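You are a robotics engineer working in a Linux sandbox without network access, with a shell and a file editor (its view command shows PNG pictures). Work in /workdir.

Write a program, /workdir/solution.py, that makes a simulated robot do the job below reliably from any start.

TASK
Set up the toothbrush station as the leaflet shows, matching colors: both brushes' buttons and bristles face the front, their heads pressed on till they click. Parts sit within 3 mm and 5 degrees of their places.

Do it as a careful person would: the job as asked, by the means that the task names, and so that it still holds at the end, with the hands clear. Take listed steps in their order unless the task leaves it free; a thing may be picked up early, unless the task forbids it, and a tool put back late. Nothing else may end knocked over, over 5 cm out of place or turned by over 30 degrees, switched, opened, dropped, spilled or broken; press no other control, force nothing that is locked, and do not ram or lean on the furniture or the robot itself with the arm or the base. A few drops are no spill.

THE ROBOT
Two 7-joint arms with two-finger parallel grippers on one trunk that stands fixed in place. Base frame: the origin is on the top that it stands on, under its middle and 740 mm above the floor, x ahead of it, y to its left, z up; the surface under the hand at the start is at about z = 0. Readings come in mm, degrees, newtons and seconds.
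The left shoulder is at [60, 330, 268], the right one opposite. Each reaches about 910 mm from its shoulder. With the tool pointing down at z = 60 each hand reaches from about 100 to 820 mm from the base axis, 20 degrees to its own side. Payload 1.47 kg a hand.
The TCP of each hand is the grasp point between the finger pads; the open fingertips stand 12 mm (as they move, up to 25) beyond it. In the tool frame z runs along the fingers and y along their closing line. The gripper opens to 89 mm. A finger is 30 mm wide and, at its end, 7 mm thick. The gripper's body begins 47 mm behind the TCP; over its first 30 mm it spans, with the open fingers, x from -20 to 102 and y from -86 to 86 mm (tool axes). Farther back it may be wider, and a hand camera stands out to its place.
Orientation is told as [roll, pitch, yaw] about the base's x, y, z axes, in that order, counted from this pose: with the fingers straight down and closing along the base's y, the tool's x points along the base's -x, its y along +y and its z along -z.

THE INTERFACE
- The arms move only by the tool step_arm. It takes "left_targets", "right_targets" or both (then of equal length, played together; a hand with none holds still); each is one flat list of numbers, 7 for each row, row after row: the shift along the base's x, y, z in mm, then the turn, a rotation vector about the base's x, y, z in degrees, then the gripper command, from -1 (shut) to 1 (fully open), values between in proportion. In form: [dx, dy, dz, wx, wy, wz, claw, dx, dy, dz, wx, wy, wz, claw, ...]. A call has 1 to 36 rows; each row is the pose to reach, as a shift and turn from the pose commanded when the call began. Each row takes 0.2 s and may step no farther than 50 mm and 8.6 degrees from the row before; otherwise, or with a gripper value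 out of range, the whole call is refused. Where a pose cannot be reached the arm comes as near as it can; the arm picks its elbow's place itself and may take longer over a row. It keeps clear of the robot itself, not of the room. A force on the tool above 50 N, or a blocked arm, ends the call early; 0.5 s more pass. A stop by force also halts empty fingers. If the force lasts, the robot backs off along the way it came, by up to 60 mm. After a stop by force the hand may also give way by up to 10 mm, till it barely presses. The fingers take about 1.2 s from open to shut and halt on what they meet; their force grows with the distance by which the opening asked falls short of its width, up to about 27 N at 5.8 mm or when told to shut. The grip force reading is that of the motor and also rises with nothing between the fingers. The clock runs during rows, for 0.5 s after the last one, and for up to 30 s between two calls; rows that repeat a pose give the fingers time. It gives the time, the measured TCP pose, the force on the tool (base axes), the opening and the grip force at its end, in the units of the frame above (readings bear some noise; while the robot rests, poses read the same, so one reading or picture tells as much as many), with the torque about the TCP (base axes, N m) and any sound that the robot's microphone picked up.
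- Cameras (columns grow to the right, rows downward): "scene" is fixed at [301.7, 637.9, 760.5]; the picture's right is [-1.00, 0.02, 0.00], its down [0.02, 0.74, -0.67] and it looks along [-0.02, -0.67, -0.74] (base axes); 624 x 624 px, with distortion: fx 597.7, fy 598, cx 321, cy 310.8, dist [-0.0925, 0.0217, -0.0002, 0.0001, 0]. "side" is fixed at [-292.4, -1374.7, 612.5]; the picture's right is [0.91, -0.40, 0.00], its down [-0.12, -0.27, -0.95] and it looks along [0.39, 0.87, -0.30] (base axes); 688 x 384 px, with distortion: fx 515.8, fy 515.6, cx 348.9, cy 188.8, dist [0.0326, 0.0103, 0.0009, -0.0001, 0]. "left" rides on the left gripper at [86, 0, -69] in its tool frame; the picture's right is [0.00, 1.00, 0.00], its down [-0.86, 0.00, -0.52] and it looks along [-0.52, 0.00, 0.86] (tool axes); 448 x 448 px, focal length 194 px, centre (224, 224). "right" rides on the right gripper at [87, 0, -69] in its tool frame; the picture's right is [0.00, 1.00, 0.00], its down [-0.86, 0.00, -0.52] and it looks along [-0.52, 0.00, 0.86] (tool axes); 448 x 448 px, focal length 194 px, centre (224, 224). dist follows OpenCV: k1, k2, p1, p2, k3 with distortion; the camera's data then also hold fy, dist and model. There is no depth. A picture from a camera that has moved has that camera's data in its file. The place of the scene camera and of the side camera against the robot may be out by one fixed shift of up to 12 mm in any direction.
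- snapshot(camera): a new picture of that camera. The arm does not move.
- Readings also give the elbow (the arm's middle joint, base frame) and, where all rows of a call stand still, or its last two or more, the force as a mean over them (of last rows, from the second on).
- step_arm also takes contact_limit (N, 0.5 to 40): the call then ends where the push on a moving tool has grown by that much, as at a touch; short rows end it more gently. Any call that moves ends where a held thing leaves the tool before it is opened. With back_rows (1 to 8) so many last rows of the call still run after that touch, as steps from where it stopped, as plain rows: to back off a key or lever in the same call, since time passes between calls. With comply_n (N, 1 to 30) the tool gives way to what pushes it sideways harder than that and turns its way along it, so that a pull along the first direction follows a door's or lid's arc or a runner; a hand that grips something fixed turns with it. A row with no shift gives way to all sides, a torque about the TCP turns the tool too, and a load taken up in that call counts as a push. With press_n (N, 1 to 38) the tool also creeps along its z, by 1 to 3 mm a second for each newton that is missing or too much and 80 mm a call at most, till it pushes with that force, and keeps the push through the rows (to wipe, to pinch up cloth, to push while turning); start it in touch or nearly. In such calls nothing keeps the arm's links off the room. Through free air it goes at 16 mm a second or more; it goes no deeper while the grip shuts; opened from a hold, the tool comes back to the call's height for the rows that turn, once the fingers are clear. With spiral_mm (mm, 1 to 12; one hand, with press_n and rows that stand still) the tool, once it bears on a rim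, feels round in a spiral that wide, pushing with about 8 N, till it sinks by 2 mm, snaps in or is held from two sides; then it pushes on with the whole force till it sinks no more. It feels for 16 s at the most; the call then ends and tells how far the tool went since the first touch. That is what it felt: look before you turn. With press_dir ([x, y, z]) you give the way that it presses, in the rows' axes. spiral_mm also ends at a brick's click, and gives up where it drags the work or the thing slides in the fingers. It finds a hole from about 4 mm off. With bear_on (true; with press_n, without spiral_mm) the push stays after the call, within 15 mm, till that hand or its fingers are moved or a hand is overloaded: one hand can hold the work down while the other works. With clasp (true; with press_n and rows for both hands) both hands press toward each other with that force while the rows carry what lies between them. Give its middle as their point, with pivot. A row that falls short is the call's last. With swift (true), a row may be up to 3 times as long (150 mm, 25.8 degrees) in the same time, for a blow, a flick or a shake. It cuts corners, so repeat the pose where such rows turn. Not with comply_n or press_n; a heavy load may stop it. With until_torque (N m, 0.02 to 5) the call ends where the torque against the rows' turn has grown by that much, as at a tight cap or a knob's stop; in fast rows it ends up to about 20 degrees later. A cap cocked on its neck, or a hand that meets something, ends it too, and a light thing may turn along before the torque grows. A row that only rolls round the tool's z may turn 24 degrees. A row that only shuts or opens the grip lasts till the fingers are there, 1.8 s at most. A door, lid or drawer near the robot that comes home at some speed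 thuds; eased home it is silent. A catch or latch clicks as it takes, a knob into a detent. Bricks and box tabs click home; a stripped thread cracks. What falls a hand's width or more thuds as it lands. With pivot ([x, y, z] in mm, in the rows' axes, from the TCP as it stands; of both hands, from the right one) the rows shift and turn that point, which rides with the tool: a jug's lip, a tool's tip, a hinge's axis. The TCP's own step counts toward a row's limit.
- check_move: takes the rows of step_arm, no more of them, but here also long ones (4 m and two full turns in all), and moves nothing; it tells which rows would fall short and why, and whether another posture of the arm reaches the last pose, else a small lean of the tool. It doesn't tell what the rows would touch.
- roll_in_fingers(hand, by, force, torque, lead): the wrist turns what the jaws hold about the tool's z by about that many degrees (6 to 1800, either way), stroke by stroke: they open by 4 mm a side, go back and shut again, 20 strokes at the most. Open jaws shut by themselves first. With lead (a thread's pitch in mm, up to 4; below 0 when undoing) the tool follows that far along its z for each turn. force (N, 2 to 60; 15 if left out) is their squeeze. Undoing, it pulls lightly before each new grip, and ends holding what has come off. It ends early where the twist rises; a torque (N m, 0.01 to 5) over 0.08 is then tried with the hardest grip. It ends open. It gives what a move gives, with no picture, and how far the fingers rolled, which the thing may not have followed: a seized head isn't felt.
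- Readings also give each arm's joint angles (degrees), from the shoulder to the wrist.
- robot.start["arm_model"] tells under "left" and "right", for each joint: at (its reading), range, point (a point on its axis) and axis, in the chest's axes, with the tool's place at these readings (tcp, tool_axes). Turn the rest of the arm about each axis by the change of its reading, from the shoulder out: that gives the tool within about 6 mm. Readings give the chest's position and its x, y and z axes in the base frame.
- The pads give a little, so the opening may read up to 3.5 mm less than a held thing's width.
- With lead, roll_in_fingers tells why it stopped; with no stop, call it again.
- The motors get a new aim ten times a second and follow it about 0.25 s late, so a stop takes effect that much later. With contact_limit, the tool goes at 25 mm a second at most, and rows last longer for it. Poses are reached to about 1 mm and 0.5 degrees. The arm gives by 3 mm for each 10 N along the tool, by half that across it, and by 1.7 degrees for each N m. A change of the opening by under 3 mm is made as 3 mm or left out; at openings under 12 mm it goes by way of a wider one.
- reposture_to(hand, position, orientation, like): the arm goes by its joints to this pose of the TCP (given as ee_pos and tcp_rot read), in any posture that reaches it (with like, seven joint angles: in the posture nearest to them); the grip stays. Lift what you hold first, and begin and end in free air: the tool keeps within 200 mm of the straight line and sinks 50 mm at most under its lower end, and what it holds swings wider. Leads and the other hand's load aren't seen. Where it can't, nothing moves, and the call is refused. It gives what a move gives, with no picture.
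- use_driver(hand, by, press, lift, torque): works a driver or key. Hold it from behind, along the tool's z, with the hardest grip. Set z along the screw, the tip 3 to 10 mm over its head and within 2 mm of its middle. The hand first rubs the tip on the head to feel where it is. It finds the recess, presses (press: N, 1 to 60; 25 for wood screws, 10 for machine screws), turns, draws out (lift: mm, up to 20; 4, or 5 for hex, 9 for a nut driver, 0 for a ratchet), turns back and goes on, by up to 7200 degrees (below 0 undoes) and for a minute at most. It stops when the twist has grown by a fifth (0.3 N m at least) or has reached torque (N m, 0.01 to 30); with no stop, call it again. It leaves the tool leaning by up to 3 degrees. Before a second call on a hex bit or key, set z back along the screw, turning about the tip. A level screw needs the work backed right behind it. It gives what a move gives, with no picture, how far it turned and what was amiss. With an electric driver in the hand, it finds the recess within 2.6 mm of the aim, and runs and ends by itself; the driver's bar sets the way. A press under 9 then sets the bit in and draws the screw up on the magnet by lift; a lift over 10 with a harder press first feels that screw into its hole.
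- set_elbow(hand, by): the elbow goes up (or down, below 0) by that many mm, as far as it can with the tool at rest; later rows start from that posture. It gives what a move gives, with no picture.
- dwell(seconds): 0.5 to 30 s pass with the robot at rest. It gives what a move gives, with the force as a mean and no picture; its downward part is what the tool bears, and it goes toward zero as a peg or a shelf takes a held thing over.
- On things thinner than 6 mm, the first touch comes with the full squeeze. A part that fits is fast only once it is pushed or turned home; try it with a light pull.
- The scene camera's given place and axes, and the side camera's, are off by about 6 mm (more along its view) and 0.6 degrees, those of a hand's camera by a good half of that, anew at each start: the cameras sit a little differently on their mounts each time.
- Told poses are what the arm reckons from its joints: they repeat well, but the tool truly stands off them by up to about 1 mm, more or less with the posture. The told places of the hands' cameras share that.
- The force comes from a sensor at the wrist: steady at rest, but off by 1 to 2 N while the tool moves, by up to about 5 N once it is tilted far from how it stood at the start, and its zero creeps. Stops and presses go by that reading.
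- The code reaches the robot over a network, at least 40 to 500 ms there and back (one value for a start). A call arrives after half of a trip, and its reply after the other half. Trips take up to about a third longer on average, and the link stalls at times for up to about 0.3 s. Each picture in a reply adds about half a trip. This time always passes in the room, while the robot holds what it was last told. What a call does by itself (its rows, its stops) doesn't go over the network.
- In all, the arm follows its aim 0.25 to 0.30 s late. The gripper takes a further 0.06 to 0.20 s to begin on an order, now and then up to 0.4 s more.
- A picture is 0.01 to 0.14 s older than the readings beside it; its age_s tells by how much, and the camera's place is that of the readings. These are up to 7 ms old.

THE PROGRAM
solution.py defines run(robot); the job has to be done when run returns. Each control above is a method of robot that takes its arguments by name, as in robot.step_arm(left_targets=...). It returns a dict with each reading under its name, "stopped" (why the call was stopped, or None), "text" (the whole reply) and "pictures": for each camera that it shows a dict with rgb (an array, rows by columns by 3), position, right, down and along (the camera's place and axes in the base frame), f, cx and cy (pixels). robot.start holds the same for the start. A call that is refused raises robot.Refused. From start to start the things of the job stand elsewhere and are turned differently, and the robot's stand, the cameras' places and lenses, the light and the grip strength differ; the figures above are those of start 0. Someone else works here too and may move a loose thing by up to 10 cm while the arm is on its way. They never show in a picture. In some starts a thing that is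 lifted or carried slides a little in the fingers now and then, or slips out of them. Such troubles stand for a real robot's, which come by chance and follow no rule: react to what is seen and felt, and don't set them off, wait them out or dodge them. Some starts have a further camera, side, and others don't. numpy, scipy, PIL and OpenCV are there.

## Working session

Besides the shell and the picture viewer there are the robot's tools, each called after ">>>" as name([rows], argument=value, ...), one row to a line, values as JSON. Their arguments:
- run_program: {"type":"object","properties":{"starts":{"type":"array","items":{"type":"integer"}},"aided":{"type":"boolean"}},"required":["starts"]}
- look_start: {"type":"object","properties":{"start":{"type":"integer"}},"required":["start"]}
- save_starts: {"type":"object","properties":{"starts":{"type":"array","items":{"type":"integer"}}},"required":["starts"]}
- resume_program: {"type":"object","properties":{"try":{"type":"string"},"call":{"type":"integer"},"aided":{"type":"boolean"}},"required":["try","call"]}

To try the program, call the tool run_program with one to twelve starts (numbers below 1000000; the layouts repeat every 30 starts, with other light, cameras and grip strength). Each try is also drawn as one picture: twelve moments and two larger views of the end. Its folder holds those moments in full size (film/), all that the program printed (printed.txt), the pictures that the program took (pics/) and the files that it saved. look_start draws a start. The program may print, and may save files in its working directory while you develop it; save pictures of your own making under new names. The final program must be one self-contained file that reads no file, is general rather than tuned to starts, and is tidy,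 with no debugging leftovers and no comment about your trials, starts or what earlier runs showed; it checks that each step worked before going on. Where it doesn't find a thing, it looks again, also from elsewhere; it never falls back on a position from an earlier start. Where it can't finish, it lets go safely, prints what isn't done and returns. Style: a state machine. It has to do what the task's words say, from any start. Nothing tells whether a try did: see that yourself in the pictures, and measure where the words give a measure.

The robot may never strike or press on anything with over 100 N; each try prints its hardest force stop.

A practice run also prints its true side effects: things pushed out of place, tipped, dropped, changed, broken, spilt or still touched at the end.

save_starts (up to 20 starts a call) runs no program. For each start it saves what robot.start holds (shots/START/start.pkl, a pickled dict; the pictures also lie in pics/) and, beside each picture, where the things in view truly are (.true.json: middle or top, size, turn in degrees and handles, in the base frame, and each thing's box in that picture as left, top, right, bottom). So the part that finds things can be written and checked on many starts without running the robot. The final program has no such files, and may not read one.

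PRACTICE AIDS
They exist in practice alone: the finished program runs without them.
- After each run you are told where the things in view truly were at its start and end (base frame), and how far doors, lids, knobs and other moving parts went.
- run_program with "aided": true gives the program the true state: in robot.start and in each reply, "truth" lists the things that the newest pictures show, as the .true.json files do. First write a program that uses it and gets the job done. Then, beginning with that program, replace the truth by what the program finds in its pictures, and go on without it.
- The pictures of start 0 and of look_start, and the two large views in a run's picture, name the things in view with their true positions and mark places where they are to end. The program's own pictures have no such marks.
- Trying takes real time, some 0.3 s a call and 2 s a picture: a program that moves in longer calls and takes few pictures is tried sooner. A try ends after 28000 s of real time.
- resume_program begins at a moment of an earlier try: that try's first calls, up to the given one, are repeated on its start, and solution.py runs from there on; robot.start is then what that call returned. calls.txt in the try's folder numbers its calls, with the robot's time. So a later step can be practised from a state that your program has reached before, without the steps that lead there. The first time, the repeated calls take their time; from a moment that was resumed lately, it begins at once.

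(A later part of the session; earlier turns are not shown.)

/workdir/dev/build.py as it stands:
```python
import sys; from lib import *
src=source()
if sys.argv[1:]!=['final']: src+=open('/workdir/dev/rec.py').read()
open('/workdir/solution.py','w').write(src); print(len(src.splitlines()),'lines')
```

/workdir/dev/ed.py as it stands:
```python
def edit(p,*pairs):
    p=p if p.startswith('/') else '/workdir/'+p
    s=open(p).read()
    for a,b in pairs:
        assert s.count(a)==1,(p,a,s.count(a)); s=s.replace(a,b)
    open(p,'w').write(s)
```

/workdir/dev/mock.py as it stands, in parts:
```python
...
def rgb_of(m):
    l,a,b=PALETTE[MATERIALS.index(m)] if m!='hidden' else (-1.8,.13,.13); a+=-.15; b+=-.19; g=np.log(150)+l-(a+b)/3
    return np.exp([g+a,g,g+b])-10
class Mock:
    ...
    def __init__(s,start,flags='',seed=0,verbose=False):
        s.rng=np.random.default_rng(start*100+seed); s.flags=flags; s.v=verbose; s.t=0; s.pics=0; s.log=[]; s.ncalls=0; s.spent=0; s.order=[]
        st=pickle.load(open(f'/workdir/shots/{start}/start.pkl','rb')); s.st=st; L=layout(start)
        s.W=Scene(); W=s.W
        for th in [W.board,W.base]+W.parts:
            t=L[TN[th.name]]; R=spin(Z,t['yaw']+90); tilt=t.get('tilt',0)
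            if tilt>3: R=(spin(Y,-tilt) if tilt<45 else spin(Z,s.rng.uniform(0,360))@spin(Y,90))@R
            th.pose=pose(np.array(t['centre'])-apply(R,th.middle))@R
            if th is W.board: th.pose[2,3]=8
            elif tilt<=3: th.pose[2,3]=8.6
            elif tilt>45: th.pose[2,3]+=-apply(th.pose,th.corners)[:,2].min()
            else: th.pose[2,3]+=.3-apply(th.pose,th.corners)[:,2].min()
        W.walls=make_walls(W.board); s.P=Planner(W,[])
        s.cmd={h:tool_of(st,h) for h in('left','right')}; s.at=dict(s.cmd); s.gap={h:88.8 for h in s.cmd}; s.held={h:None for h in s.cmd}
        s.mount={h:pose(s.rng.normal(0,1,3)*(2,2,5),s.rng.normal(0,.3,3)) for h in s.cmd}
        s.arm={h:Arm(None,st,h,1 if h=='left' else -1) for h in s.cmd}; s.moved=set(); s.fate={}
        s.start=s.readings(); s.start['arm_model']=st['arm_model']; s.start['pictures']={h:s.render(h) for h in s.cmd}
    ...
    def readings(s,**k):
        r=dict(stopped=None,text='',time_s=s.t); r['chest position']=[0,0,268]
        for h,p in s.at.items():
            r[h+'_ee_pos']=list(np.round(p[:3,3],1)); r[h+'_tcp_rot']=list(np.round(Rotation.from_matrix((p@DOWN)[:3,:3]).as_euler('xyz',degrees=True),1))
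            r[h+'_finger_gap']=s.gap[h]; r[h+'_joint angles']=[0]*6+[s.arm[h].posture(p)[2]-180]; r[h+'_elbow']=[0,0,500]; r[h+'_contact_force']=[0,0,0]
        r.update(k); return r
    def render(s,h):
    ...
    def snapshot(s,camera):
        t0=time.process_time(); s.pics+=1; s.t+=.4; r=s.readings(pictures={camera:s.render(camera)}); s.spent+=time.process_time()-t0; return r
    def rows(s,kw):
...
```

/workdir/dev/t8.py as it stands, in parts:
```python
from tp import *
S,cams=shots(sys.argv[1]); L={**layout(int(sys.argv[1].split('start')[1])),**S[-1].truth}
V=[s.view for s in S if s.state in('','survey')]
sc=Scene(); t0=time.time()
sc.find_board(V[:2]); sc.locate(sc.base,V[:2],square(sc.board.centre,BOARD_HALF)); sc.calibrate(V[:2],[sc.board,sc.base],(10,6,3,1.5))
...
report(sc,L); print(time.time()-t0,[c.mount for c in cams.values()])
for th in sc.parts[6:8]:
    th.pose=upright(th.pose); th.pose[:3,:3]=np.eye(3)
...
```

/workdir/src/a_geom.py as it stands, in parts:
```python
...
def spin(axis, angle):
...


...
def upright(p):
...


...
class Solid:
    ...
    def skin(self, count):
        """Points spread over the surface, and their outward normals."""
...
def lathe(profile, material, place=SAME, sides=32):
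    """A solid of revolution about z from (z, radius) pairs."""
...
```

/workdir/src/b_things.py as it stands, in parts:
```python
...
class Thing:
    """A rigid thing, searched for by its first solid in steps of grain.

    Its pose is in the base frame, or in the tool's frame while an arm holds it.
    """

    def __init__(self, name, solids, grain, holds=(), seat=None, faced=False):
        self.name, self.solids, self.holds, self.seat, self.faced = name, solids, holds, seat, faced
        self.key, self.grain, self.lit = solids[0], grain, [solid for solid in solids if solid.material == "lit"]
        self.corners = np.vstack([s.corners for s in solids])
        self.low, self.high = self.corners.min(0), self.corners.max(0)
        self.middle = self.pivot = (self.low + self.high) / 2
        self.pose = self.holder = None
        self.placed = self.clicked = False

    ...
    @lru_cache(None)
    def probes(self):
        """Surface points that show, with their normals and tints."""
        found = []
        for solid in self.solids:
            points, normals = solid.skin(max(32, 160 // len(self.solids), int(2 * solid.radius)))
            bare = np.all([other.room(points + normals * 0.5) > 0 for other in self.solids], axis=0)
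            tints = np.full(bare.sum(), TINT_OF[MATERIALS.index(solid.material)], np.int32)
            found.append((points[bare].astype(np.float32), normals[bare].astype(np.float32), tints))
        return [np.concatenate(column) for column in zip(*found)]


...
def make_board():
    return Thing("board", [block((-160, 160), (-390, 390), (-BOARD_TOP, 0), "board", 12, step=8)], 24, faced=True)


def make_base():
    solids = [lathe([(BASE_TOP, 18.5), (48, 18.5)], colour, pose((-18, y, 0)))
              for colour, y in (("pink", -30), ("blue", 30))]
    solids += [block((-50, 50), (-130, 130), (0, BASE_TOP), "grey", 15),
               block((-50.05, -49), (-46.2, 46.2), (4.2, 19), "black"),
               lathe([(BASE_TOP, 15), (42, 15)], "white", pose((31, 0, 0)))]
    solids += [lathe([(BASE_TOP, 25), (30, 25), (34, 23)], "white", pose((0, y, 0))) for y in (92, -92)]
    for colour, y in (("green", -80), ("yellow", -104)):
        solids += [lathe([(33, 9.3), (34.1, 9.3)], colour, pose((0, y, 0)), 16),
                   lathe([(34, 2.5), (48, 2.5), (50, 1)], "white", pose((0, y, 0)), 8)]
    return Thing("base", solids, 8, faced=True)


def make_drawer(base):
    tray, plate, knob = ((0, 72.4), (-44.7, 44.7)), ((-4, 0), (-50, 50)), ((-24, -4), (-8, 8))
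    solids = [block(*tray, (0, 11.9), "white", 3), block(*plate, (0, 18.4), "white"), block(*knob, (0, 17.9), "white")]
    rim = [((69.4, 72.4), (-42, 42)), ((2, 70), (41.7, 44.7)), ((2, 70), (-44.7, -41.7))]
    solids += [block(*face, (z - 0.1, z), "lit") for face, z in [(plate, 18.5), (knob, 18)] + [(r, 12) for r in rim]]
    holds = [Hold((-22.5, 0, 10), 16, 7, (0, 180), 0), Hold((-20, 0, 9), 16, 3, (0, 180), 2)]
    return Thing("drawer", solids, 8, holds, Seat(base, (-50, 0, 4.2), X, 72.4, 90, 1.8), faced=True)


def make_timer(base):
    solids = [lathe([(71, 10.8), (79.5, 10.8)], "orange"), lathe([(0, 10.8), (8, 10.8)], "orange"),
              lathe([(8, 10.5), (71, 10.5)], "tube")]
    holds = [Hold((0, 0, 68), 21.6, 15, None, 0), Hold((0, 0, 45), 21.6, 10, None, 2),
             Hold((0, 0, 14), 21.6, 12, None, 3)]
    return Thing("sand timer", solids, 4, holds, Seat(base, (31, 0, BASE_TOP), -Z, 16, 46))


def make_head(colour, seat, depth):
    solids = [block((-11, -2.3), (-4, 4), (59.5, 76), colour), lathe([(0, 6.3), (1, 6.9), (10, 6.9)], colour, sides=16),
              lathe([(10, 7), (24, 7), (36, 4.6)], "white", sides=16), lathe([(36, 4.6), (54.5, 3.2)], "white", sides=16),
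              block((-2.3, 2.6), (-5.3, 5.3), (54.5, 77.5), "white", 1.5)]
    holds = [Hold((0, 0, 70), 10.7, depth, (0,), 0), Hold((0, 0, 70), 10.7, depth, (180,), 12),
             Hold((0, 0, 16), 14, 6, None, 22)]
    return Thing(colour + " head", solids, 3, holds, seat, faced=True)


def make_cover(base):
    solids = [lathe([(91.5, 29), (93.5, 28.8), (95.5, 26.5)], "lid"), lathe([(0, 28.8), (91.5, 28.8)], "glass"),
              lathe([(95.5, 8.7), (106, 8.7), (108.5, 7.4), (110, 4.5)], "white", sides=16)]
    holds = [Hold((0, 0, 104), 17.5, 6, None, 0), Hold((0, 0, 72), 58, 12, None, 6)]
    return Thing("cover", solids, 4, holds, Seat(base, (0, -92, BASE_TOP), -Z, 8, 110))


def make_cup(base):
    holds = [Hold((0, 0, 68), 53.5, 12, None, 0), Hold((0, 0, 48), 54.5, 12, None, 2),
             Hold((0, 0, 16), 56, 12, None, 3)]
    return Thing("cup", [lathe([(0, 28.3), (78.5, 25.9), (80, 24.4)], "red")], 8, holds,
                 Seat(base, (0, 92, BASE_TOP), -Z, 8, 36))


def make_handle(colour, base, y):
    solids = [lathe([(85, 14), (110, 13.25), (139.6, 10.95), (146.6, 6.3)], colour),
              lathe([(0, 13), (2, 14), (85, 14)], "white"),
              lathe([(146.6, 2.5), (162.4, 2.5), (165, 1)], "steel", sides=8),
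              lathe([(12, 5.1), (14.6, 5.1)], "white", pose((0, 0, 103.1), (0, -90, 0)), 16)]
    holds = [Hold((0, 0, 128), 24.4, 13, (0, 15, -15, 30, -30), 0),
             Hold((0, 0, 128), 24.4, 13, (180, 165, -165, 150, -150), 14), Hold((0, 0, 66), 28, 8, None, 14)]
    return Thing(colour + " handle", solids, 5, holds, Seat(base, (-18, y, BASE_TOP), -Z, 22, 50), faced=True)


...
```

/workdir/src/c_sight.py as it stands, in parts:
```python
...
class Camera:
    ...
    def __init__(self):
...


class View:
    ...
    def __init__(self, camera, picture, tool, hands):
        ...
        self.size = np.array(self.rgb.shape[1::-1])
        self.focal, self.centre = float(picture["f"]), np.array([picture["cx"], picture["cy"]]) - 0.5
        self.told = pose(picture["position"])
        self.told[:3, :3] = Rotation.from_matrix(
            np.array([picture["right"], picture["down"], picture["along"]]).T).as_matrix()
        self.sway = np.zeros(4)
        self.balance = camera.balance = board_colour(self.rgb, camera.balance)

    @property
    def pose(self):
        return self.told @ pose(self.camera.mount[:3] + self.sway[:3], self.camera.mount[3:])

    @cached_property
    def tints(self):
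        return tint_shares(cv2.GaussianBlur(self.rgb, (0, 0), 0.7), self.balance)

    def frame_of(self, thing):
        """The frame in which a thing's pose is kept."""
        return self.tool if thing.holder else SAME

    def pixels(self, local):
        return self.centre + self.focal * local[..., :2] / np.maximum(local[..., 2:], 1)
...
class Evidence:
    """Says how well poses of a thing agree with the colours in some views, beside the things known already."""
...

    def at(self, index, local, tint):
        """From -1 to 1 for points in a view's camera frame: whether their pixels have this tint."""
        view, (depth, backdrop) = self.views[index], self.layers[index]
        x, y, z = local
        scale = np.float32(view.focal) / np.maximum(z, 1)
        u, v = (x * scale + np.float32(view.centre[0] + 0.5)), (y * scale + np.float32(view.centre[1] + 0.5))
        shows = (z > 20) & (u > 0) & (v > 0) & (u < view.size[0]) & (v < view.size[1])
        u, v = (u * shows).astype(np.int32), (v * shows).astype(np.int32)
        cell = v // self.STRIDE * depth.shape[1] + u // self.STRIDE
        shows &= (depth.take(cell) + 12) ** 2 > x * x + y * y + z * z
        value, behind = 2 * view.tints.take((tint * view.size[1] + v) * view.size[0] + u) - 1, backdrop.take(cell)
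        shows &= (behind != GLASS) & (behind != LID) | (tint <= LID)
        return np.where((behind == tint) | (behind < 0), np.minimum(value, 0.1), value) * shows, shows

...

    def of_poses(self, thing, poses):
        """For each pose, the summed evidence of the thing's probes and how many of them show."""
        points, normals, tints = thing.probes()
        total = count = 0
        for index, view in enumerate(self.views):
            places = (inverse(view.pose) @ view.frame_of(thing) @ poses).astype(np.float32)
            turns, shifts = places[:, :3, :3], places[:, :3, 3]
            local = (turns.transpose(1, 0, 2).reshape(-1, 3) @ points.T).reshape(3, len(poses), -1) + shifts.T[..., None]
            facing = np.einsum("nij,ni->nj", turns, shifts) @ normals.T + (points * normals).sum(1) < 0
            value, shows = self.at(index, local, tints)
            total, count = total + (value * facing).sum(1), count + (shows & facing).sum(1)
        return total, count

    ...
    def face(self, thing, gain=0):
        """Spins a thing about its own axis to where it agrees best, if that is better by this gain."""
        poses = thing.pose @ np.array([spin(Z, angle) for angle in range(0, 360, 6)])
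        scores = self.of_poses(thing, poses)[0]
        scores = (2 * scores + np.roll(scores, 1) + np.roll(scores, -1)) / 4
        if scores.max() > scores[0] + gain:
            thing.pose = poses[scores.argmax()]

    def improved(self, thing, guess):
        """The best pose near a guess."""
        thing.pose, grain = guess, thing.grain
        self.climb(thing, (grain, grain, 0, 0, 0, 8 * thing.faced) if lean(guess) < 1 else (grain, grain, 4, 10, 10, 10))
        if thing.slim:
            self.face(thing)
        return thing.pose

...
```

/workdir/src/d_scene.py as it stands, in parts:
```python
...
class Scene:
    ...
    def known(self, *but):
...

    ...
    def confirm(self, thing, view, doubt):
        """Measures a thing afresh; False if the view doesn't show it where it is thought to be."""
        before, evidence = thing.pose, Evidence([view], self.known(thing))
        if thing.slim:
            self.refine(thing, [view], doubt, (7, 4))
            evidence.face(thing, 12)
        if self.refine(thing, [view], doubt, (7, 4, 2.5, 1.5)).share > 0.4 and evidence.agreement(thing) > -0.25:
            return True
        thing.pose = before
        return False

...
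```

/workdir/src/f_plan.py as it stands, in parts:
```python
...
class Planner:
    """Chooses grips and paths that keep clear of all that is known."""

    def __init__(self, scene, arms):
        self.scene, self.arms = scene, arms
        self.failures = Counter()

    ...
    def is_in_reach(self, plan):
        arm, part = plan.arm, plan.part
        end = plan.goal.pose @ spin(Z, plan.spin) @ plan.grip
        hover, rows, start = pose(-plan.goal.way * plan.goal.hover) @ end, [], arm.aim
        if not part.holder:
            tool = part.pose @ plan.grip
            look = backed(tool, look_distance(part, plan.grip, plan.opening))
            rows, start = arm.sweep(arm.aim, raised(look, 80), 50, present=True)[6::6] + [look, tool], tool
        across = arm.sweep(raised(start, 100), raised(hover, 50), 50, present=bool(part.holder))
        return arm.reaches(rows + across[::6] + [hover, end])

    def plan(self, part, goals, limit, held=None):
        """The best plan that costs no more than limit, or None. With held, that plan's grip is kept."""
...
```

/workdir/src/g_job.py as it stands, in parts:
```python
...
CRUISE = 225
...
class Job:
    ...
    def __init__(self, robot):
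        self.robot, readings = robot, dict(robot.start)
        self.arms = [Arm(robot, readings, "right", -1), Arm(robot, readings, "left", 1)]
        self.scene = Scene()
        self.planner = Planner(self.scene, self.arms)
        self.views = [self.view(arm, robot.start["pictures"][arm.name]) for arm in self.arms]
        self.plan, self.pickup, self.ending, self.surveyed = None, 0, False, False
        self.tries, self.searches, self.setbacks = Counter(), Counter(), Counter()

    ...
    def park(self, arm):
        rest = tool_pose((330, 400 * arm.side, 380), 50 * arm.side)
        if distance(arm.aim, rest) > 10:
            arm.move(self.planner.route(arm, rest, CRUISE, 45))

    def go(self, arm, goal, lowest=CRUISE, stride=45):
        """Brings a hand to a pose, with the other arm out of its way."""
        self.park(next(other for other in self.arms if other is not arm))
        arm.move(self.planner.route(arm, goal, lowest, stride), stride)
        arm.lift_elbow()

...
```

View /tmp/m.png

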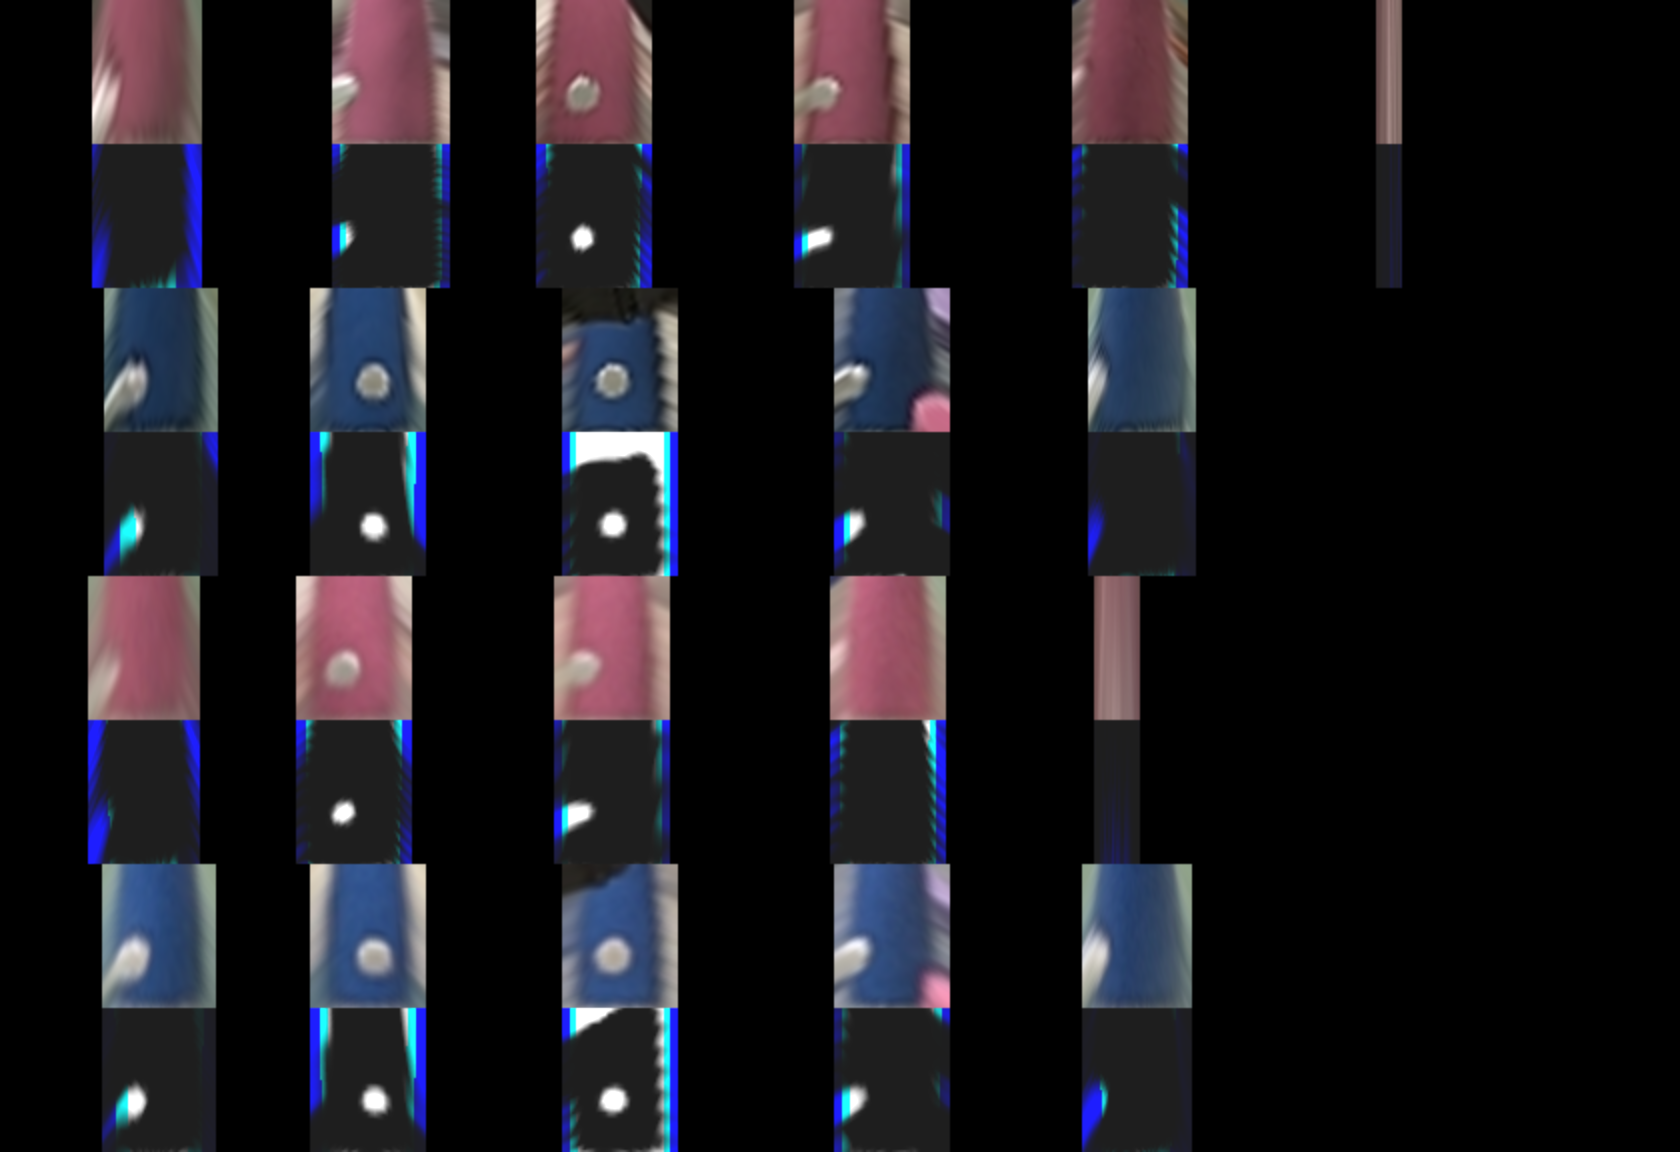

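```bash
cd /workdir/dev; export OMP_NUM_THREADS=1; python - <<'EOF'
from ed import edit
edit('src/b_things.py',
('''holds=(), seat=None, faced=False):
        self.name, self.solids, self.holds, self.seat, self.faced = name, solids, holds, seat, faced
''','''holds=(), seat=None, faced=True, mark=None):
        self.name, self.solids, self.holds, self.seat, self.faced, self.mark = name, solids, holds, seat, faced, mark
'''),
('''    Its pose is in the base frame, or in the tool's frame while an arm holds it.
''','''    Its pose is in the base frame, or in the tool's frame while an arm holds it. A thing that is round has no
    face; one that is round but for a button or bristles has these as its mark.
'''),
('''    @property
    def slim(self):
        """Whether it is round but for a small mark on its front."""
        return self.faced and np.ptp(self.corners[:, 1]) < 40

''',''),
('''    def probes(self):
        """Surface points that show, with their normals and tints."""
        found = []
        for solid in self.solids:
            points, normals = solid.skin(max(32, 160 // len(self.solids), int(2 * solid.radius)))
''','''    def probes(self, of_mark=False):
        """Surface points that show, with their normals and tints."""
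        found, solids = [], [self.mark] if of_mark else [solid for solid in self.solids if solid not in self.lit]
        for solid in solids:
            points, normals = solid.skin(max(32, 160 // len(solids), int(2 * solid.radius)))
'''),
('step=8)], 24, faced=True)','step=8)], 24)'),('solids, 8, faced=True)','solids, 8)'),('90, 1.8), faced=True)','90, 1.8))'),
('-Z, 16, 46))','-Z, 16, 46), faced=False)'),('holds, seat, faced=True)','holds, seat, mark=solids[0])'),('-Z, 8, 110))','-Z, 8, 110), faced=False)'),('-Z, 8, 36))','-Z, 8, 36), faced=False)'),
('''    solids = [lathe([(85, 14)''','''    button = pose((0, 0, 103.1), (0, -90, 0))
    solids = [lathe([(85, 14)'''),
('"white", pose((0, 0, 103.1), (0, -90, 0)), 16)]','"white", button, 16)]'),
('-Z, 22, 50), faced=True)','''-Z, 22, 50),
                 mark=lathe([(14, 3.2), (14.6, 3.2)], "white", button, 16))'''))
edit('src/c_sight.py',
('''    def at(self, index, local, tint):
        """From -1 to 1 for points in a view's camera frame: whether their pixels have this tint."""
''','''    def at(self, index, local, tint, cap=0.1):
        """From -1 to 1 for points in a view's camera frame: whether their pixels have this tint.

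        It is no more than cap where what lies behind may have that tint too.
        """
'''),('np.minimum(value, 0.1), value)','np.minimum(value, cap), value)'),
('''    def of_poses(self, thing, poses):
        """For each pose, the summed evidence of the thing's probes and how many of them show."""
        points, normals, tints = thing.probes()
''','''    def of_poses(self, thing, poses, of_mark=False):
        """For each pose, the summed evidence of the thing's probes and how many of them show."""
        points, normals, tints = thing.probes(of_mark)
'''),
('''            facing = np.einsum("nij,ni->nj", turns, shifts) @ normals.T + (points * normals).sum(1) < 0
            value, shows = self.at(index, local, tints)
            total, count = total + (value * facing).sum(1), count + (shows & facing).sum(1)
''','''            toward = -np.einsum("nij,ni->nj", turns, shifts) @ normals.T - (points * normals).sum(1)
            facing = np.maximum(toward / np.linalg.norm(local, axis=0) - 0.3, 0) / len(points) if of_mark else toward > 0
            value, shows = self.at(index, local, tints, 1 if of_mark else 0.1)
            total, count = total + (value * facing).sum(1), count + (shows * facing).sum(1)
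'''),
('''"""Spins a thing about its own axis to where it agrees best, if that is better by this gain."""''','''"""Spins a thing about its own axis to where its mark shows best, if that is better by this gain."""'''),
('scores = self.of_poses(thing, poses)[0]\n        scores = (2','scores = self.of_poses(thing, poses, of_mark=True)[0]\n        scores = (2'),
('if thing.slim:','if thing.mark:'))
edit('src/d_scene.py',('if thing.slim:','if thing.mark:'),('evidence.face(thing, 12)','evidence.face(thing, 0.06)'))
edit('src/f_plan.py',
('''    def __init__(self, scene, arms):
        self.scene, self.arms = scene, arms
''','''    def __init__(self, scene, arms, make_way):
        self.scene, self.arms, self.make_way = scene, arms, make_way
'''),
('''        arm, part = plan.arm, plan.part
        end = plan.goal''','''        """Asks the robot whether the arm can follow the plan, once the other arm has made way."""
        arm, part = plan.arm, plan.part
        self.make_way(arm)
        end = plan.goal'''))
edit('src/g_job.py',('Planner(self.scene, self.arms)','Planner(self.scene, self.arms, self.make_way)'),
('''    def go(self, arm, goal, lowest=CRUISE, stride=45):
        """Brings a hand to a pose, with the other arm out of its way."""
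        self.park(next(other for other in self.arms if other is not arm))
''','''    def make_way(self, arm):
        self.park(next(other for other in self.arms if other is not arm))

    def go(self, arm, goal, lowest=CRUISE, stride=45):
        """Brings a hand to a pose, with the other arm out of its way."""
        self.make_way(arm)
'''),('(330, 400 * arm.side, 380)','(330, 470 * arm.side, 380)'))
edit('dev/mock.py',('Planner(W,[])','Planner(W,[],None)'),("if m!='hidden' else (-1.8,.13,.13);","if m not in('hidden','lit') else (-1.8,.13,.13) if m=='hidden' else (.5,.135,.08);"),
("r=s.readings(pictures={camera:s.render(camera)})","r=dict(pictures={camera:s.render(camera)})"))
s=open('t8.py').read(); s=s[:s.index('for th in sc.parts[6:8]')]+'''for th in sc.parts[2:4]+sc.parts[6:]:
    th.pose=upright(th.pose); th.pose[:3,:3]=np.eye(3)
    poses=th.pose@np.array([spin(Z,a) for a in range(0,360,15)]); print(th.name,(100*Evidence(V,sc.known(th)).of_poses(th,poses,True)[0]).round(0))
'''
open('t8.py','w').write(s)
EOF
python t8.py 015_start0; python t8.py 015_start9; (python mock.py "range(0,30,2)" > /tmp/mock_a.txt 2>&1 &) ; python mock.py "range(1,30,2)" > /tmp/mock_b.txt 2>&1; cat /tmp/mock_[ab].txt | cut -c1-400
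```

```text
   board [ 0.4 -0.1 -7.3 -0.1  0.1]
   base [ 0.5  0.  -0.8 -0.1  0.2]
   drawer [ 0.1  0.1 -1.8 -0.   0.1]
   sand timer [ 1.   0.1 -0.4  0.   0. ]
   green head [-0.2 -0.2 -1.3  1.8  0.2]
   yellow head [-0.1  0.  -1.4 -0.1  0. ]
   cover [ 0.2 -0.4 -1.6  0.   0.3]
   cup [ 0.8  0.6 -0.9  0.   0.1]
   pink handle [ 0.4  0.4 -0.6 -0.4  0.2]
   blue handle [ 0.7  0.3 -0.8 -1.2  0.2]
   blue head [-0.5 -0.4 -2.2  0.3  0.2]
   pink head [-0.3 -0.2 -2.3 -2.1  0.1]
9.566469192504883 [array([ 0.4, -0.2, -8.7, -0.1, -0.1, -0.3]), array([-2.5, -2. , -2.8, -0.1,  0.2,  0.1])]
green head [ 58.  54.  36.  17.  -0. -14. -25. -32. -35. -42. -46. -53. -59. -62. -62. -63. -61. -62. -49. -32.  -6.   7.  24.  47.]
yellow head [ 37.  33.  22.   9.  -7. -20. -32. -39. -44. -47. -50. -52. -54. -57. -60. -59. -60. -59. -48. -40. -29. -12.  12.  29.]
pink handle [-114. -159. -187. -187. -180. -152. -116.  -72.  -34.   -0.    0.    0.    0.    0.    0.    0.    0.    0.    0.    0.  -11.   -5.   47.    8.]
blue handle [ -30.   81.   34. -117. -121.  -94.  -60.  -48.  -30.  -10.    0.    0.    0.    0.    0.    0.    0.    0.    0.    0.    0.   -5.  -31.  -63.]
blue head [ 42.  29.  15.   2. -13. -26. -32. -38. -44. -47. -48. -51. -53. -57. -60. -54. -44. -30. -14.   0.  20.  39.  51.  56.]
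pink head [ 38.  44.  40.  34.  19.   8.  -4. -18. -31. -37. -42. -43. -47. -50. -56. -61. -61. -58. -51. -36. -28. -16.   1.  23.]
   board [ 0.4  0.8 -6.3  0.1  0.1]
   base [0.6 0.6 0.2 0.  0.2]
   drawer [ 0.   0.8 -0.4 -0.   0.3]
   sand timer [0.3 1.  0.8 0.  0.1]
   green head [ 0.5  0.1 -0.6  1.5  0.2]
   yellow head [ 0.6  0.2 -1.   0.8  0.1]
   cover [ 0.8  0.3 -1.2  0.   0.2]
   cup [-0.3  1.   0.5  0.   0.2]
   pink handle [ 0.2  1.2  0.7 -0.2  0.1]
   blue handle [ 0.2  1.3  0.3 -0.4  0. ]
   blue head [ 0.4 -0.2 -1.1  0.6  0.2]
   pink head [ 0.7  0.1 -1.1 -0.9  0.1]
10.053926706314087 [array([ 0.9, -0. ,  2.9, -0.1,  0.3, -0. ]), array([-2.7, -0.7, 11.5, -0.4, -0. , -0. ])]
green head [ 48.  47.  32.  19.   4.  -6. -19. -26. -28. -30. -30. -30. -32. -34. -35. -36. -34. -37. -30. -19.  -3.   5.  18.  35.]
yellow head [ 37.  36.  25.   8.  -4. -18. -31. -38. -43. -45. -46. -47. -49. -52. -55. -53. -54. -52. -43. -37. -29. -10.  11.  29.]
pink handle [-107. -154. -169. -160. -139. -114. -102.  -75.  -34.    1.    0.    0.    0.    0.    0.    0.    0.    0.    0.    0.  -13.   -7.   44.   14.]
blue handle [ -33.   89.   61. -111. -134. -103.  -66.  -51.  -28.   -9.    0.    0.    0.    0.    0.    0.    0.    0.    0.    0.    0.   -5.  -30.  -65.]
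blue head [ 43.  28.  15.   3. -13. -26. -30. -37. -43. -46. -48. -51. -54. -57. -60. -56. -46. -32. -18.   0.  14.  36.  49.  56.]
pink head [ 31.  39.  37.  31.  20.   7.  -2. -17. -29. -36. -41. -43. -48. -50. -55. -60. -61. -59. -53. -39. -31. -20.  -1.  18.]
The toothbrush station is set up.
START 0  0 ok [] sim 308 pics 39 calls 100 cpu 19 []
The toothbrush station is set up.
START 2  0 ok [] sim 316 pics 42 calls 107 cpu 21 ['set down cover']
The toothbrush station is set up.
START 4  0 ok [] sim 290 pics 39 calls 97 cpu 19 []
The toothbrush station is set up.
START 6  0 ok [] sim 305 pics 40 calls 101 cpu 21 ['touch rim sand timer 1.4']
Not in place: drawer, sand timer, green head, yellow head, cover, cup, pink handle, blue handle, blue head, pink head
START 8  0 BAD [('drawer', array([165.5, 194.1,   6. , 168. ])), ('sand timer', array([-26. , 223.8,   0. ,   0. ])), ('green head', array([-34. , 126.5,   0. ,   0. ])), ('yellow head', array([-34. , 153.7,   0. ,   0. ])), ('cover', array([-26. ,  82.8,   0. ,   0. ])), ('cup', array([-26., 251.,   0.,   0.])), ('pink handle', array([-26. , 225.1,   0. ,  25. ])), ('blue handle', array([-26. , 2
The toothbrush station is set up.
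START 10  0 ok [] sim 341 pics 47 calls 109 cpu 23 []
The toothbrush station is set up.
START 12  0 ok [] sim 297 pics 39 calls 99 cpu 17 []
The toothbrush station is set up.
START 14  0 ok [] sim 340 pics 47 calls 109 cpu 23 []
Not in place: drawer, sand timer, green head, yellow head, cover, cup, pink handle, blue handle, blue head, pink head
START 16  0 BAD [('drawer', array([200. , 205.3,   6. ,   5. ])), ('sand timer', array([-26. , 273.6,   0. ,   0. ])), ('green head', array([-34. , 126.5,   0. ,   0. ])), ('yellow head', array([-34. , 153.7,   0. ,   0. ])), ('cover', array([-26. , 111.5,   0. ,   0. ])), ('cup', array([-26. , 307.6,   0. ,   0. ])), ('pink handle', array([-26. , 225.1,   0. ,  25. ])), ('blue handle', array([-26
Not in place: cup, pink handle, blue handle, blue head, pink head
START 18  0 BAD [('cup', array([ -6.2, 282. ,  90. ,   0. ])), ('pink handle', array([-26.1, 252.9,   0. ,   0.1])), ('blue handle', array([-26. , 244.9,   0. ,  20. ])), ('blue head', array([-146.6,  560.3,    0. ,   20. ])), ('pink head', array([-146.5,  490.1,    0. ,   25. ]))] sim 187 pics 26 calls 62 cpu 23 ['set down pink handle']
The toothbrush station is set up.
START 20  0 ok [] sim 320 pics 42 calls 107 cpu 21 ['set down cover']
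The toothbrush station is set up.
START 22  0 ok [] sim 341 pics 47 calls 109 cpu 23 []
The toothbrush station is set up.
START 24  0 ok [] sim 321 pics 42 calls 107 cpu 24 ['set down blue handle']
The toothbrush station is set up.
START 26  0 ok [] sim 310 pics 39 calls 102 cpu 21 []
Not in place: drawer, sand timer, green head, yellow head, cover, cup, pink handle, blue handle, blue head, pink head
START 1  0 BAD [('drawer', array([164.1, 200.4,   8. ,  59. ])), ('sand timer', array([-26. , 187.2,   0. ,   0. ])), ('green head', array([-34. , 126.5,   0. ,   0. ])), ('yellow head', array([-34. , 153.7,   0. ,   0. ])), ('cover', array([-26. , 230.3,   0. ,   0. ])), ('cup', array([-26. , 280.5,   0. ,   0. ])), ('pink handle', array([-26. , 225.1,   0. ,  25. ])), ('blue handle', array([-26.
The toothbrush station is set up.
START 3  0 ok [] sim 301 pics 39 calls 99 cpu 19 []
The toothbrush station is set up.
START 5  0 ok [] sim 358 pics 47 calls 113 cpu 25 []
The toothbrush station is set up.
START 7  0 ok [] sim 321 pics 42 calls 107 cpu 24 ['set down blue handle']
The toothbrush station is set up.
START 9  0 ok [] sim 296 pics 39 calls 99 cpu 19 []
The toothbrush station is set up.
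START 11  0 ok [] sim 297 pics 39 calls 99 cpu 18 []
The toothbrush station is set up.
START 13  0 ok [] sim 298 pics 39 calls 99 cpu 18 []
The toothbrush station is set up.
START 15  0 ok [] sim 303 pics 39 calls 99 cpu 18 []
The toothbrush station is set up.
START 17  0 ok [] sim 301 pics 39 calls 99 cpu 20 []
The toothbrush station is set up.
START 19  0 ok [] sim 299 pics 39 calls 99 cpu 19 []
The toothbrush station is set up.
START 21  0 ok [] sim 308 pics 39 calls 102 cpu 19 []
The toothbrush station is set up.
START 23  0 ok [] sim 322 pics 43 calls 108 cpu 21 ['set down blue handle', 'touch rim sand timer 1.1']
The toothbrush station is set up.
START 25  0 ok [] sim 359 pics 47 calls 113 cpu 24 []
The toothbrush station is set up.
START 27  0 ok [] sim 316 pics 41 calls 102 cpu 23 []
Not in place: drawer, sand timer, green head, yellow head, cover, cup, pink handle, blue handle, blue head, pink head
START 29  0 BAD [('drawer', array([163.3, 207.9,   5. , 138. ])), ('sand timer', array([-26.1, 228.8,   0. ,   0. ])), ('green head', array([-34. , 126.5,   0. ,   0. ])), ('yellow head', array([-34. , 153.7,   0. ,   0. ])), ('cover', array([-26. , 221.4,   0. ,   0. ])), ('cup', array([-26. , 296.8,   0. ,   0. ])), ('pink handle', array([-26. , 225.1,   0. ,  25. ])), ('blue handle', array([-26
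```

```bash
cd /workdir/dev; python build.py
```

```text
1753 lines
```

>>> run_program(starts=[9,0], aided=true)

```text
start 9: the program ran to its end; ended at 63 s after 50 calls; force stops 0; side effects: none; picture: runs/016_start9/film.png
truly, at the start (base frame, mm): blue toothbrush handle middle [428.0, 340.0, 91.0], turned -70.0 degrees; pink toothbrush handle middle [428.0, 260.0, 91.0], turned -115.0 degrees; green brush head middle [356.0, -130.0, 48.0], turned -90.0 degrees; yellow brush head middle [276.0, -130.0, 48.0], turned -90.0 degrees; brush head cover middle [435.0, -128.0, 64.0], turned 100.0 degrees; upturned gargle cup middle [215.0, 349.0, 48.0], turned -37.0 degrees; sand timer middle [359.0, 241.0, 48.0], turned -108.0 degrees; drip drawer middle [252.0, 235.0, 18.0], turned -90.0 degrees; blue brush head middle [276.0, -199.0, 48.0], turned -110.0 degrees; pink brush head middle [356.0, -201.0, 48.0], turned -65.0 degrees; toothbrush station base middle [398.0, 70.0, 34.0], turned -90.0 degrees; toothbrush board middle [358.0, 70.0, 11.0], turned -90.0 degrees; toothbrush station leaflet middle [641.0, 63.0, 133.0], turned -92.0 degrees; lavender guest soap middle [417.0, 530.0, 19.0], turned -86.0 degrees; lavender guest soap middle [483.0, 530.0, 19.0], turned -93.0 degrees
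truly, at the end (base frame, mm): blue toothbrush handle middle [428.0, 340.0, 91.0], turned -70.0 degrees; pink toothbrush handle middle [428.0, 260.0, 91.0], turned -115.0 degrees; green brush head middle [356.0, -130.0, 48.0], turned -90.0 degrees; yellow brush head middle [276.0, -130.0, 48.0], turned -90.0 degrees; brush head cover middle [435.0, -128.0, 64.0], turned 100.0 degrees; upturned gargle cup middle [215.0, 349.0, 48.0], turned -37.0 degrees; sand timer middle [359.0, 241.0, 48.0], turned -108.0 degrees; drip drawer middle [252.0, 235.0, 18.0], turned -90.0 degrees; blue brush head middle [276.0, -199.0, 48.0], turned -110.0 degrees; pink brush head middle [356.0, -201.0, 48.0], turned -65.0 degrees; blue guest towel middle [349.0, -452.0, 22.0], its own corners [[425.0, -549.0, 3.0], [329.0, -486.0, 3.0], [217.0, -489.0, 34.0], [402.0, -305.0, 13.0]], 30% lying open; lavender guest soap middle [417.0, 530.0, 19.0], turned -86.0 degrees; lavender guest soap middle [483.0, 530.0, 19.0], turned -93.0 degrees; bamboo drain grid middle [450.0, 628.0, 19.0], turned -2.0 degrees
arm would meet the other arm; short by 3.0 mm and 44.0 degrees; another posture of the arm reaches the last pose)
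      #40 check right hand would fall short: row 1, 2, 3, 4, 5 (row 1: the arm would meet the other arm; short by 91.0 mm and 0.0 degrees; another posture of the arm reaches the last pose)
      #41 check right hand would fall short: row 1, 2, 3, 4, 5, 6, 7, 8, 9 (row 1: the arm would meet the other arm; short by 3.0 mm and 44.0 degrees; another posture of the arm reaches the last pose)
      #42 check right hand would fall short: row 1, 2, 3, 4, 5 (row 1: the arm would meet the other arm; short by 91.0 mm and 0.0 degrees; no clear posture reaches the last pose from here; it does with the tool turned by [-4.0, 14.0, 0.0] degrees about the base axes)
      #43 check right hand would fall short: row 1, 2, 3, 4, 5, 6, 7, 8, 9 (row 1: the arm would meet the other arm; short by 3.0 mm and 44.0 degrees; another posture of the arm reaches the last pose)
      #44 check right hand would fall short: row 1, 2, 3, 4, 5, 6 (row 1: the arm would meet the other arm; short by 91.0 mm and 0.0 degrees; another posture of the arm reaches the last pose)
      #45 check right hand would fall short: row 1, 2, 3, 4, 5, 6, 7, 8, 9, 10 (row 1: the arm would meet the other arm; short by 3.0 mm and 44.0 degrees; another posture of the arm reaches the last pose)
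      #46 check right hand would fall short: row 1, 2, 3, 4, 5, 6, 7, 8, 9, 10, 11 (row 1: the arm would meet the other arm; short by 3.0 mm and 44.0 degrees; another posture of the arm reaches the last pose)
      #47 check right hand would fall short: row 1, 2, 3, 4, 5, 6 (row 1: the arm would meet the other arm; short by 91.0 mm and 0.0 degrees; another posture of the arm reaches the last pose)
      #48 check right hand would fall short: row 1, 2, 3, 4, 5, 6, 7, 8, 9, 10 (row 1: the arm would meet the other arm; short by 3.0 mm and 44.0 degrees; another posture of the arm reaches the last pose)
      #49 check right hand would fall short: row 1, 2, 3, 4, 5, 6, 7, 8, 9, 10, 11 (row 1: the arm would meet the other arm; short by 3.0 mm and 44.0 degrees; another posture of the arm reaches the last pose)
   55   352 CHOOSE    1.4s 
      #50 r rows 22 lim None at [329.2, -470.2, 379.7] [0.2, -0.1, -49.8] miss [-0.8 -0.2 -0.3] F [0.0, 0.0, 0.1] gap 32.3 elb 463 J7 -116  
Not in place: drawer, sand timer, green head, yellow head, cover, cup, pink handle, blue handle, blue head, pink head
   63   370 FINISH    0.0s

start 0: the program ran to its end; ended at 93 s after 33 calls; force stops 0; side effects: none; picture: runs/016_start0/film.png
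truly, at the start (base frame, mm): blue toothbrush handle middle [378.0, 240.0, 91.0], turned -70.0 degrees; pink toothbrush handle middle [378.0, 160.0, 91.0], turned -115.0 degrees; green brush head middle [306.0, -230.0, 48.0], turned -90.0 degrees; yellow brush head middle [226.0, -230.0, 48.0], turned -90.0 degrees; brush head cover middle [414.0, -267.0, 64.0], turned 28.0 degrees; upturned gargle cup middle [231.0, 343.0, 48.0], turned 135.0 degrees; sand timer middle [444.0, 287.0, 48.0], turned 100.0 degrees; drip drawer middle [138.0, 132.0, 17.0], turned 140.0 degrees; blue brush head middle [226.0, -299.0, 49.0], turned -110.0 degrees; pink brush head middle [306.0, -301.0, 49.0], turned -65.0 degrees; toothbrush station base middle [348.0, -30.0, 34.0], turned -90.0 degrees; toothbrush station leaflet middle [590.0, -49.0, 133.0], turned -90.0 degrees; toothbrush board middle [308.0, -30.0, 11.0], turned -90.0 degrees
truly, at the end (base frame, mm): blue toothbrush handle middle [378.0, 240.0, 91.0], turned -70.0 degrees; pink toothbrush handle middle [378.0, 160.0, 91.0], turned -115.0 degrees; green brush head middle [306.0, -230.0, 48.0], turned -90.0 degrees; yellow brush head middle [226.0, -230.0, 48.0], turned -90.0 degrees; brush head cover middle [414.0, -267.0, 64.0], turned 28.0 degrees; upturned gargle cup middle [231.0, 343.0, 48.0], turned 135.0 degrees; sand timer middle [444.0, 287.0, 48.0], turned 100.0 degrees; drip drawer middle [322.0, -31.0, 22.0], turned -90.0 degrees; blue brush head middle [226.0, -299.0, 48.0], turned -110.0 degrees; pink brush head middle [306.0, -301.0, 48.0], turned -65.0 degrees; lavender guest soap middle [367.0, 430.0, 19.0], turned -86.0 degrees; blue guest towel middle [299.0, -552.0, 22.0], its own corners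 [[375.0, -650.0, 3.0], [279.0, -586.0, 3.0], [167.0, -589.0, 34.0], [352.0, -405.0, 13.0]], 30% lying open; bamboo drain grid middle [400.0, 528.0, 19.0], turned -2.0 degrees; lavender guest soap middle [433.0, 430.0, 19.0], turned -93.0 degrees; china soap dish middle [525.0, 480.0, 18.0], turned -90.0 degrees; soap board middle [513.0, 480.0, 4.0], turned -90.0 degrees
31.9 elb 527 J7 53  
      #22 picture right 
   63   300 APPROACH  0.1s drawer err [-1.5  0.1 -1.8] yaw -0.2 lean 7.2/7 | base err [ 0.4 -0.  -0.9] yaw -0.1 lean 0.2/0
        fits drawer:0.76/782
      #23 r rows 4 lim None at [160.9, 167.7, 63.0] [5.2, 4.8, -130.0] miss [-0.   0.4  0.3] F [0.1, 0.1, 0.2] gap 31.9 elb 509 J7 58  
      #24 r rows 7 lim 6 at [164.1, 167.6, 37.4] [5.1, 4.8, -130.0] miss [ 0.   0.  -0.4] F [0.1, 0.2, 0.1] gap 31.9 elb 499 J7 60  
      #25 r rows 1 lim None at [164.0, 167.3, 37.4] [4.9, 5.2, -130.1] miss [-0.1 -0.3 -0.4] F [-0.1, 0.0, 0.1] gap 16.0 elb 500 J7 60  
   69   325 GRASP     0.0s drawer err [-0.6  0.  -2.2] yaw -0.3 lean 7.3/6 | base err [ 0.4 -0.  -0.9] yaw -0.1 lean 0.2/0
      #26 r rows 24 lim None at [186.3, -29.9, 61.9] [-0.2, 0.1, -0.2] miss [ 0.3 -0.2 -0.1] F [0.3, 0.1, -0.4] gap 16.0 elb 516 J7 -76  
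   75   336 CARRY     0.0s 
      #27 picture right 
   75   338 ALIGN     0.2s drawer err [ 1.2  0.6 -0.5] yaw -0.5 lean 0.6/1 | base err [-2.1  0.2 -1.8] yaw -0.1 lean 0.2/0 | in hand [-0.2 -0.1  0. ] [ 0.3 -0.5  0.3]
        fits base:0.55/65 drawer:0.68/328 drawer:0.53/246 drawer:0.32/178
      #28 r rows 30 lim 6 at [276.5, -30.0, 41.2] [0.1, 1.0, 0.1] miss [-1.9 -0.4 -0.2] F [-4.0, 0.2, 0.4] gap 16.0 elb 504 J7 -88  
      #29 r rows 4 lim 6 at [276.8, -29.9, 40.7] [-0.1, 0.8, 0.2] miss [-16.6  -0.3  -0.7] F [-0.4, 0.3, -0.4] gap 16.0 elb 504 J7 -88 stopped in row 3 (right hand): the force on the tool changed by as much as was asked; the  
   84   349 INSERT    0.0s drawer err [ 1.4  0.9 -1.3] yaw -0.1 lean 0.5/1 | base err [-2.1  0.2 -1.8] yaw -0.1 lean 0.2/0 | out -3.4
      #30 r rows 1 lim None at [276.7, -29.9, 41.6] [-0.1, 0.8, 0.2] miss [-0.1 -0.3  0.2] F [0.0, 0.0, -0.1] gap 30.0 elb 505 J7 -88  
      #31 r rows 5 lim None at [277.8, -29.7, 113.5] [-0.1, 0.8, 0.2] miss [0.1 0.1 0.1] F [-0.1, -0.1, -0.1] gap 30.0 elb 507 J7 -92  
   88   352 RELEASE   0.0s 
      #32 picture right 
   88   353 VERIFY    0.1s drawer err [ 4.7  0.5 -1.9] yaw -0.3 lean 0.7/0 | base err [ 0.4  0.4 -1.4] yaw -0.1 lean 0.2/0 | off [-4.1  1.3  0.5  0.2] placed False
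        fits base:0.82/960 drawer:0.42/288
   88   353 CHOOSE    0.0s 
      #33 r rows 19 lim None at [329.9, -469.9, 380.1] [0.0, 0.2, -49.9] miss [-0.1  0.1  0.1] F [0.2, 0.2, -0.1] gap 30.0 elb 404 J7 -101  
Not in place: drawer, sand timer, green head, yellow head, cover, cup, pink handle, blue handle, blue head, pink head
   93   357 FINISH    0.0s
```

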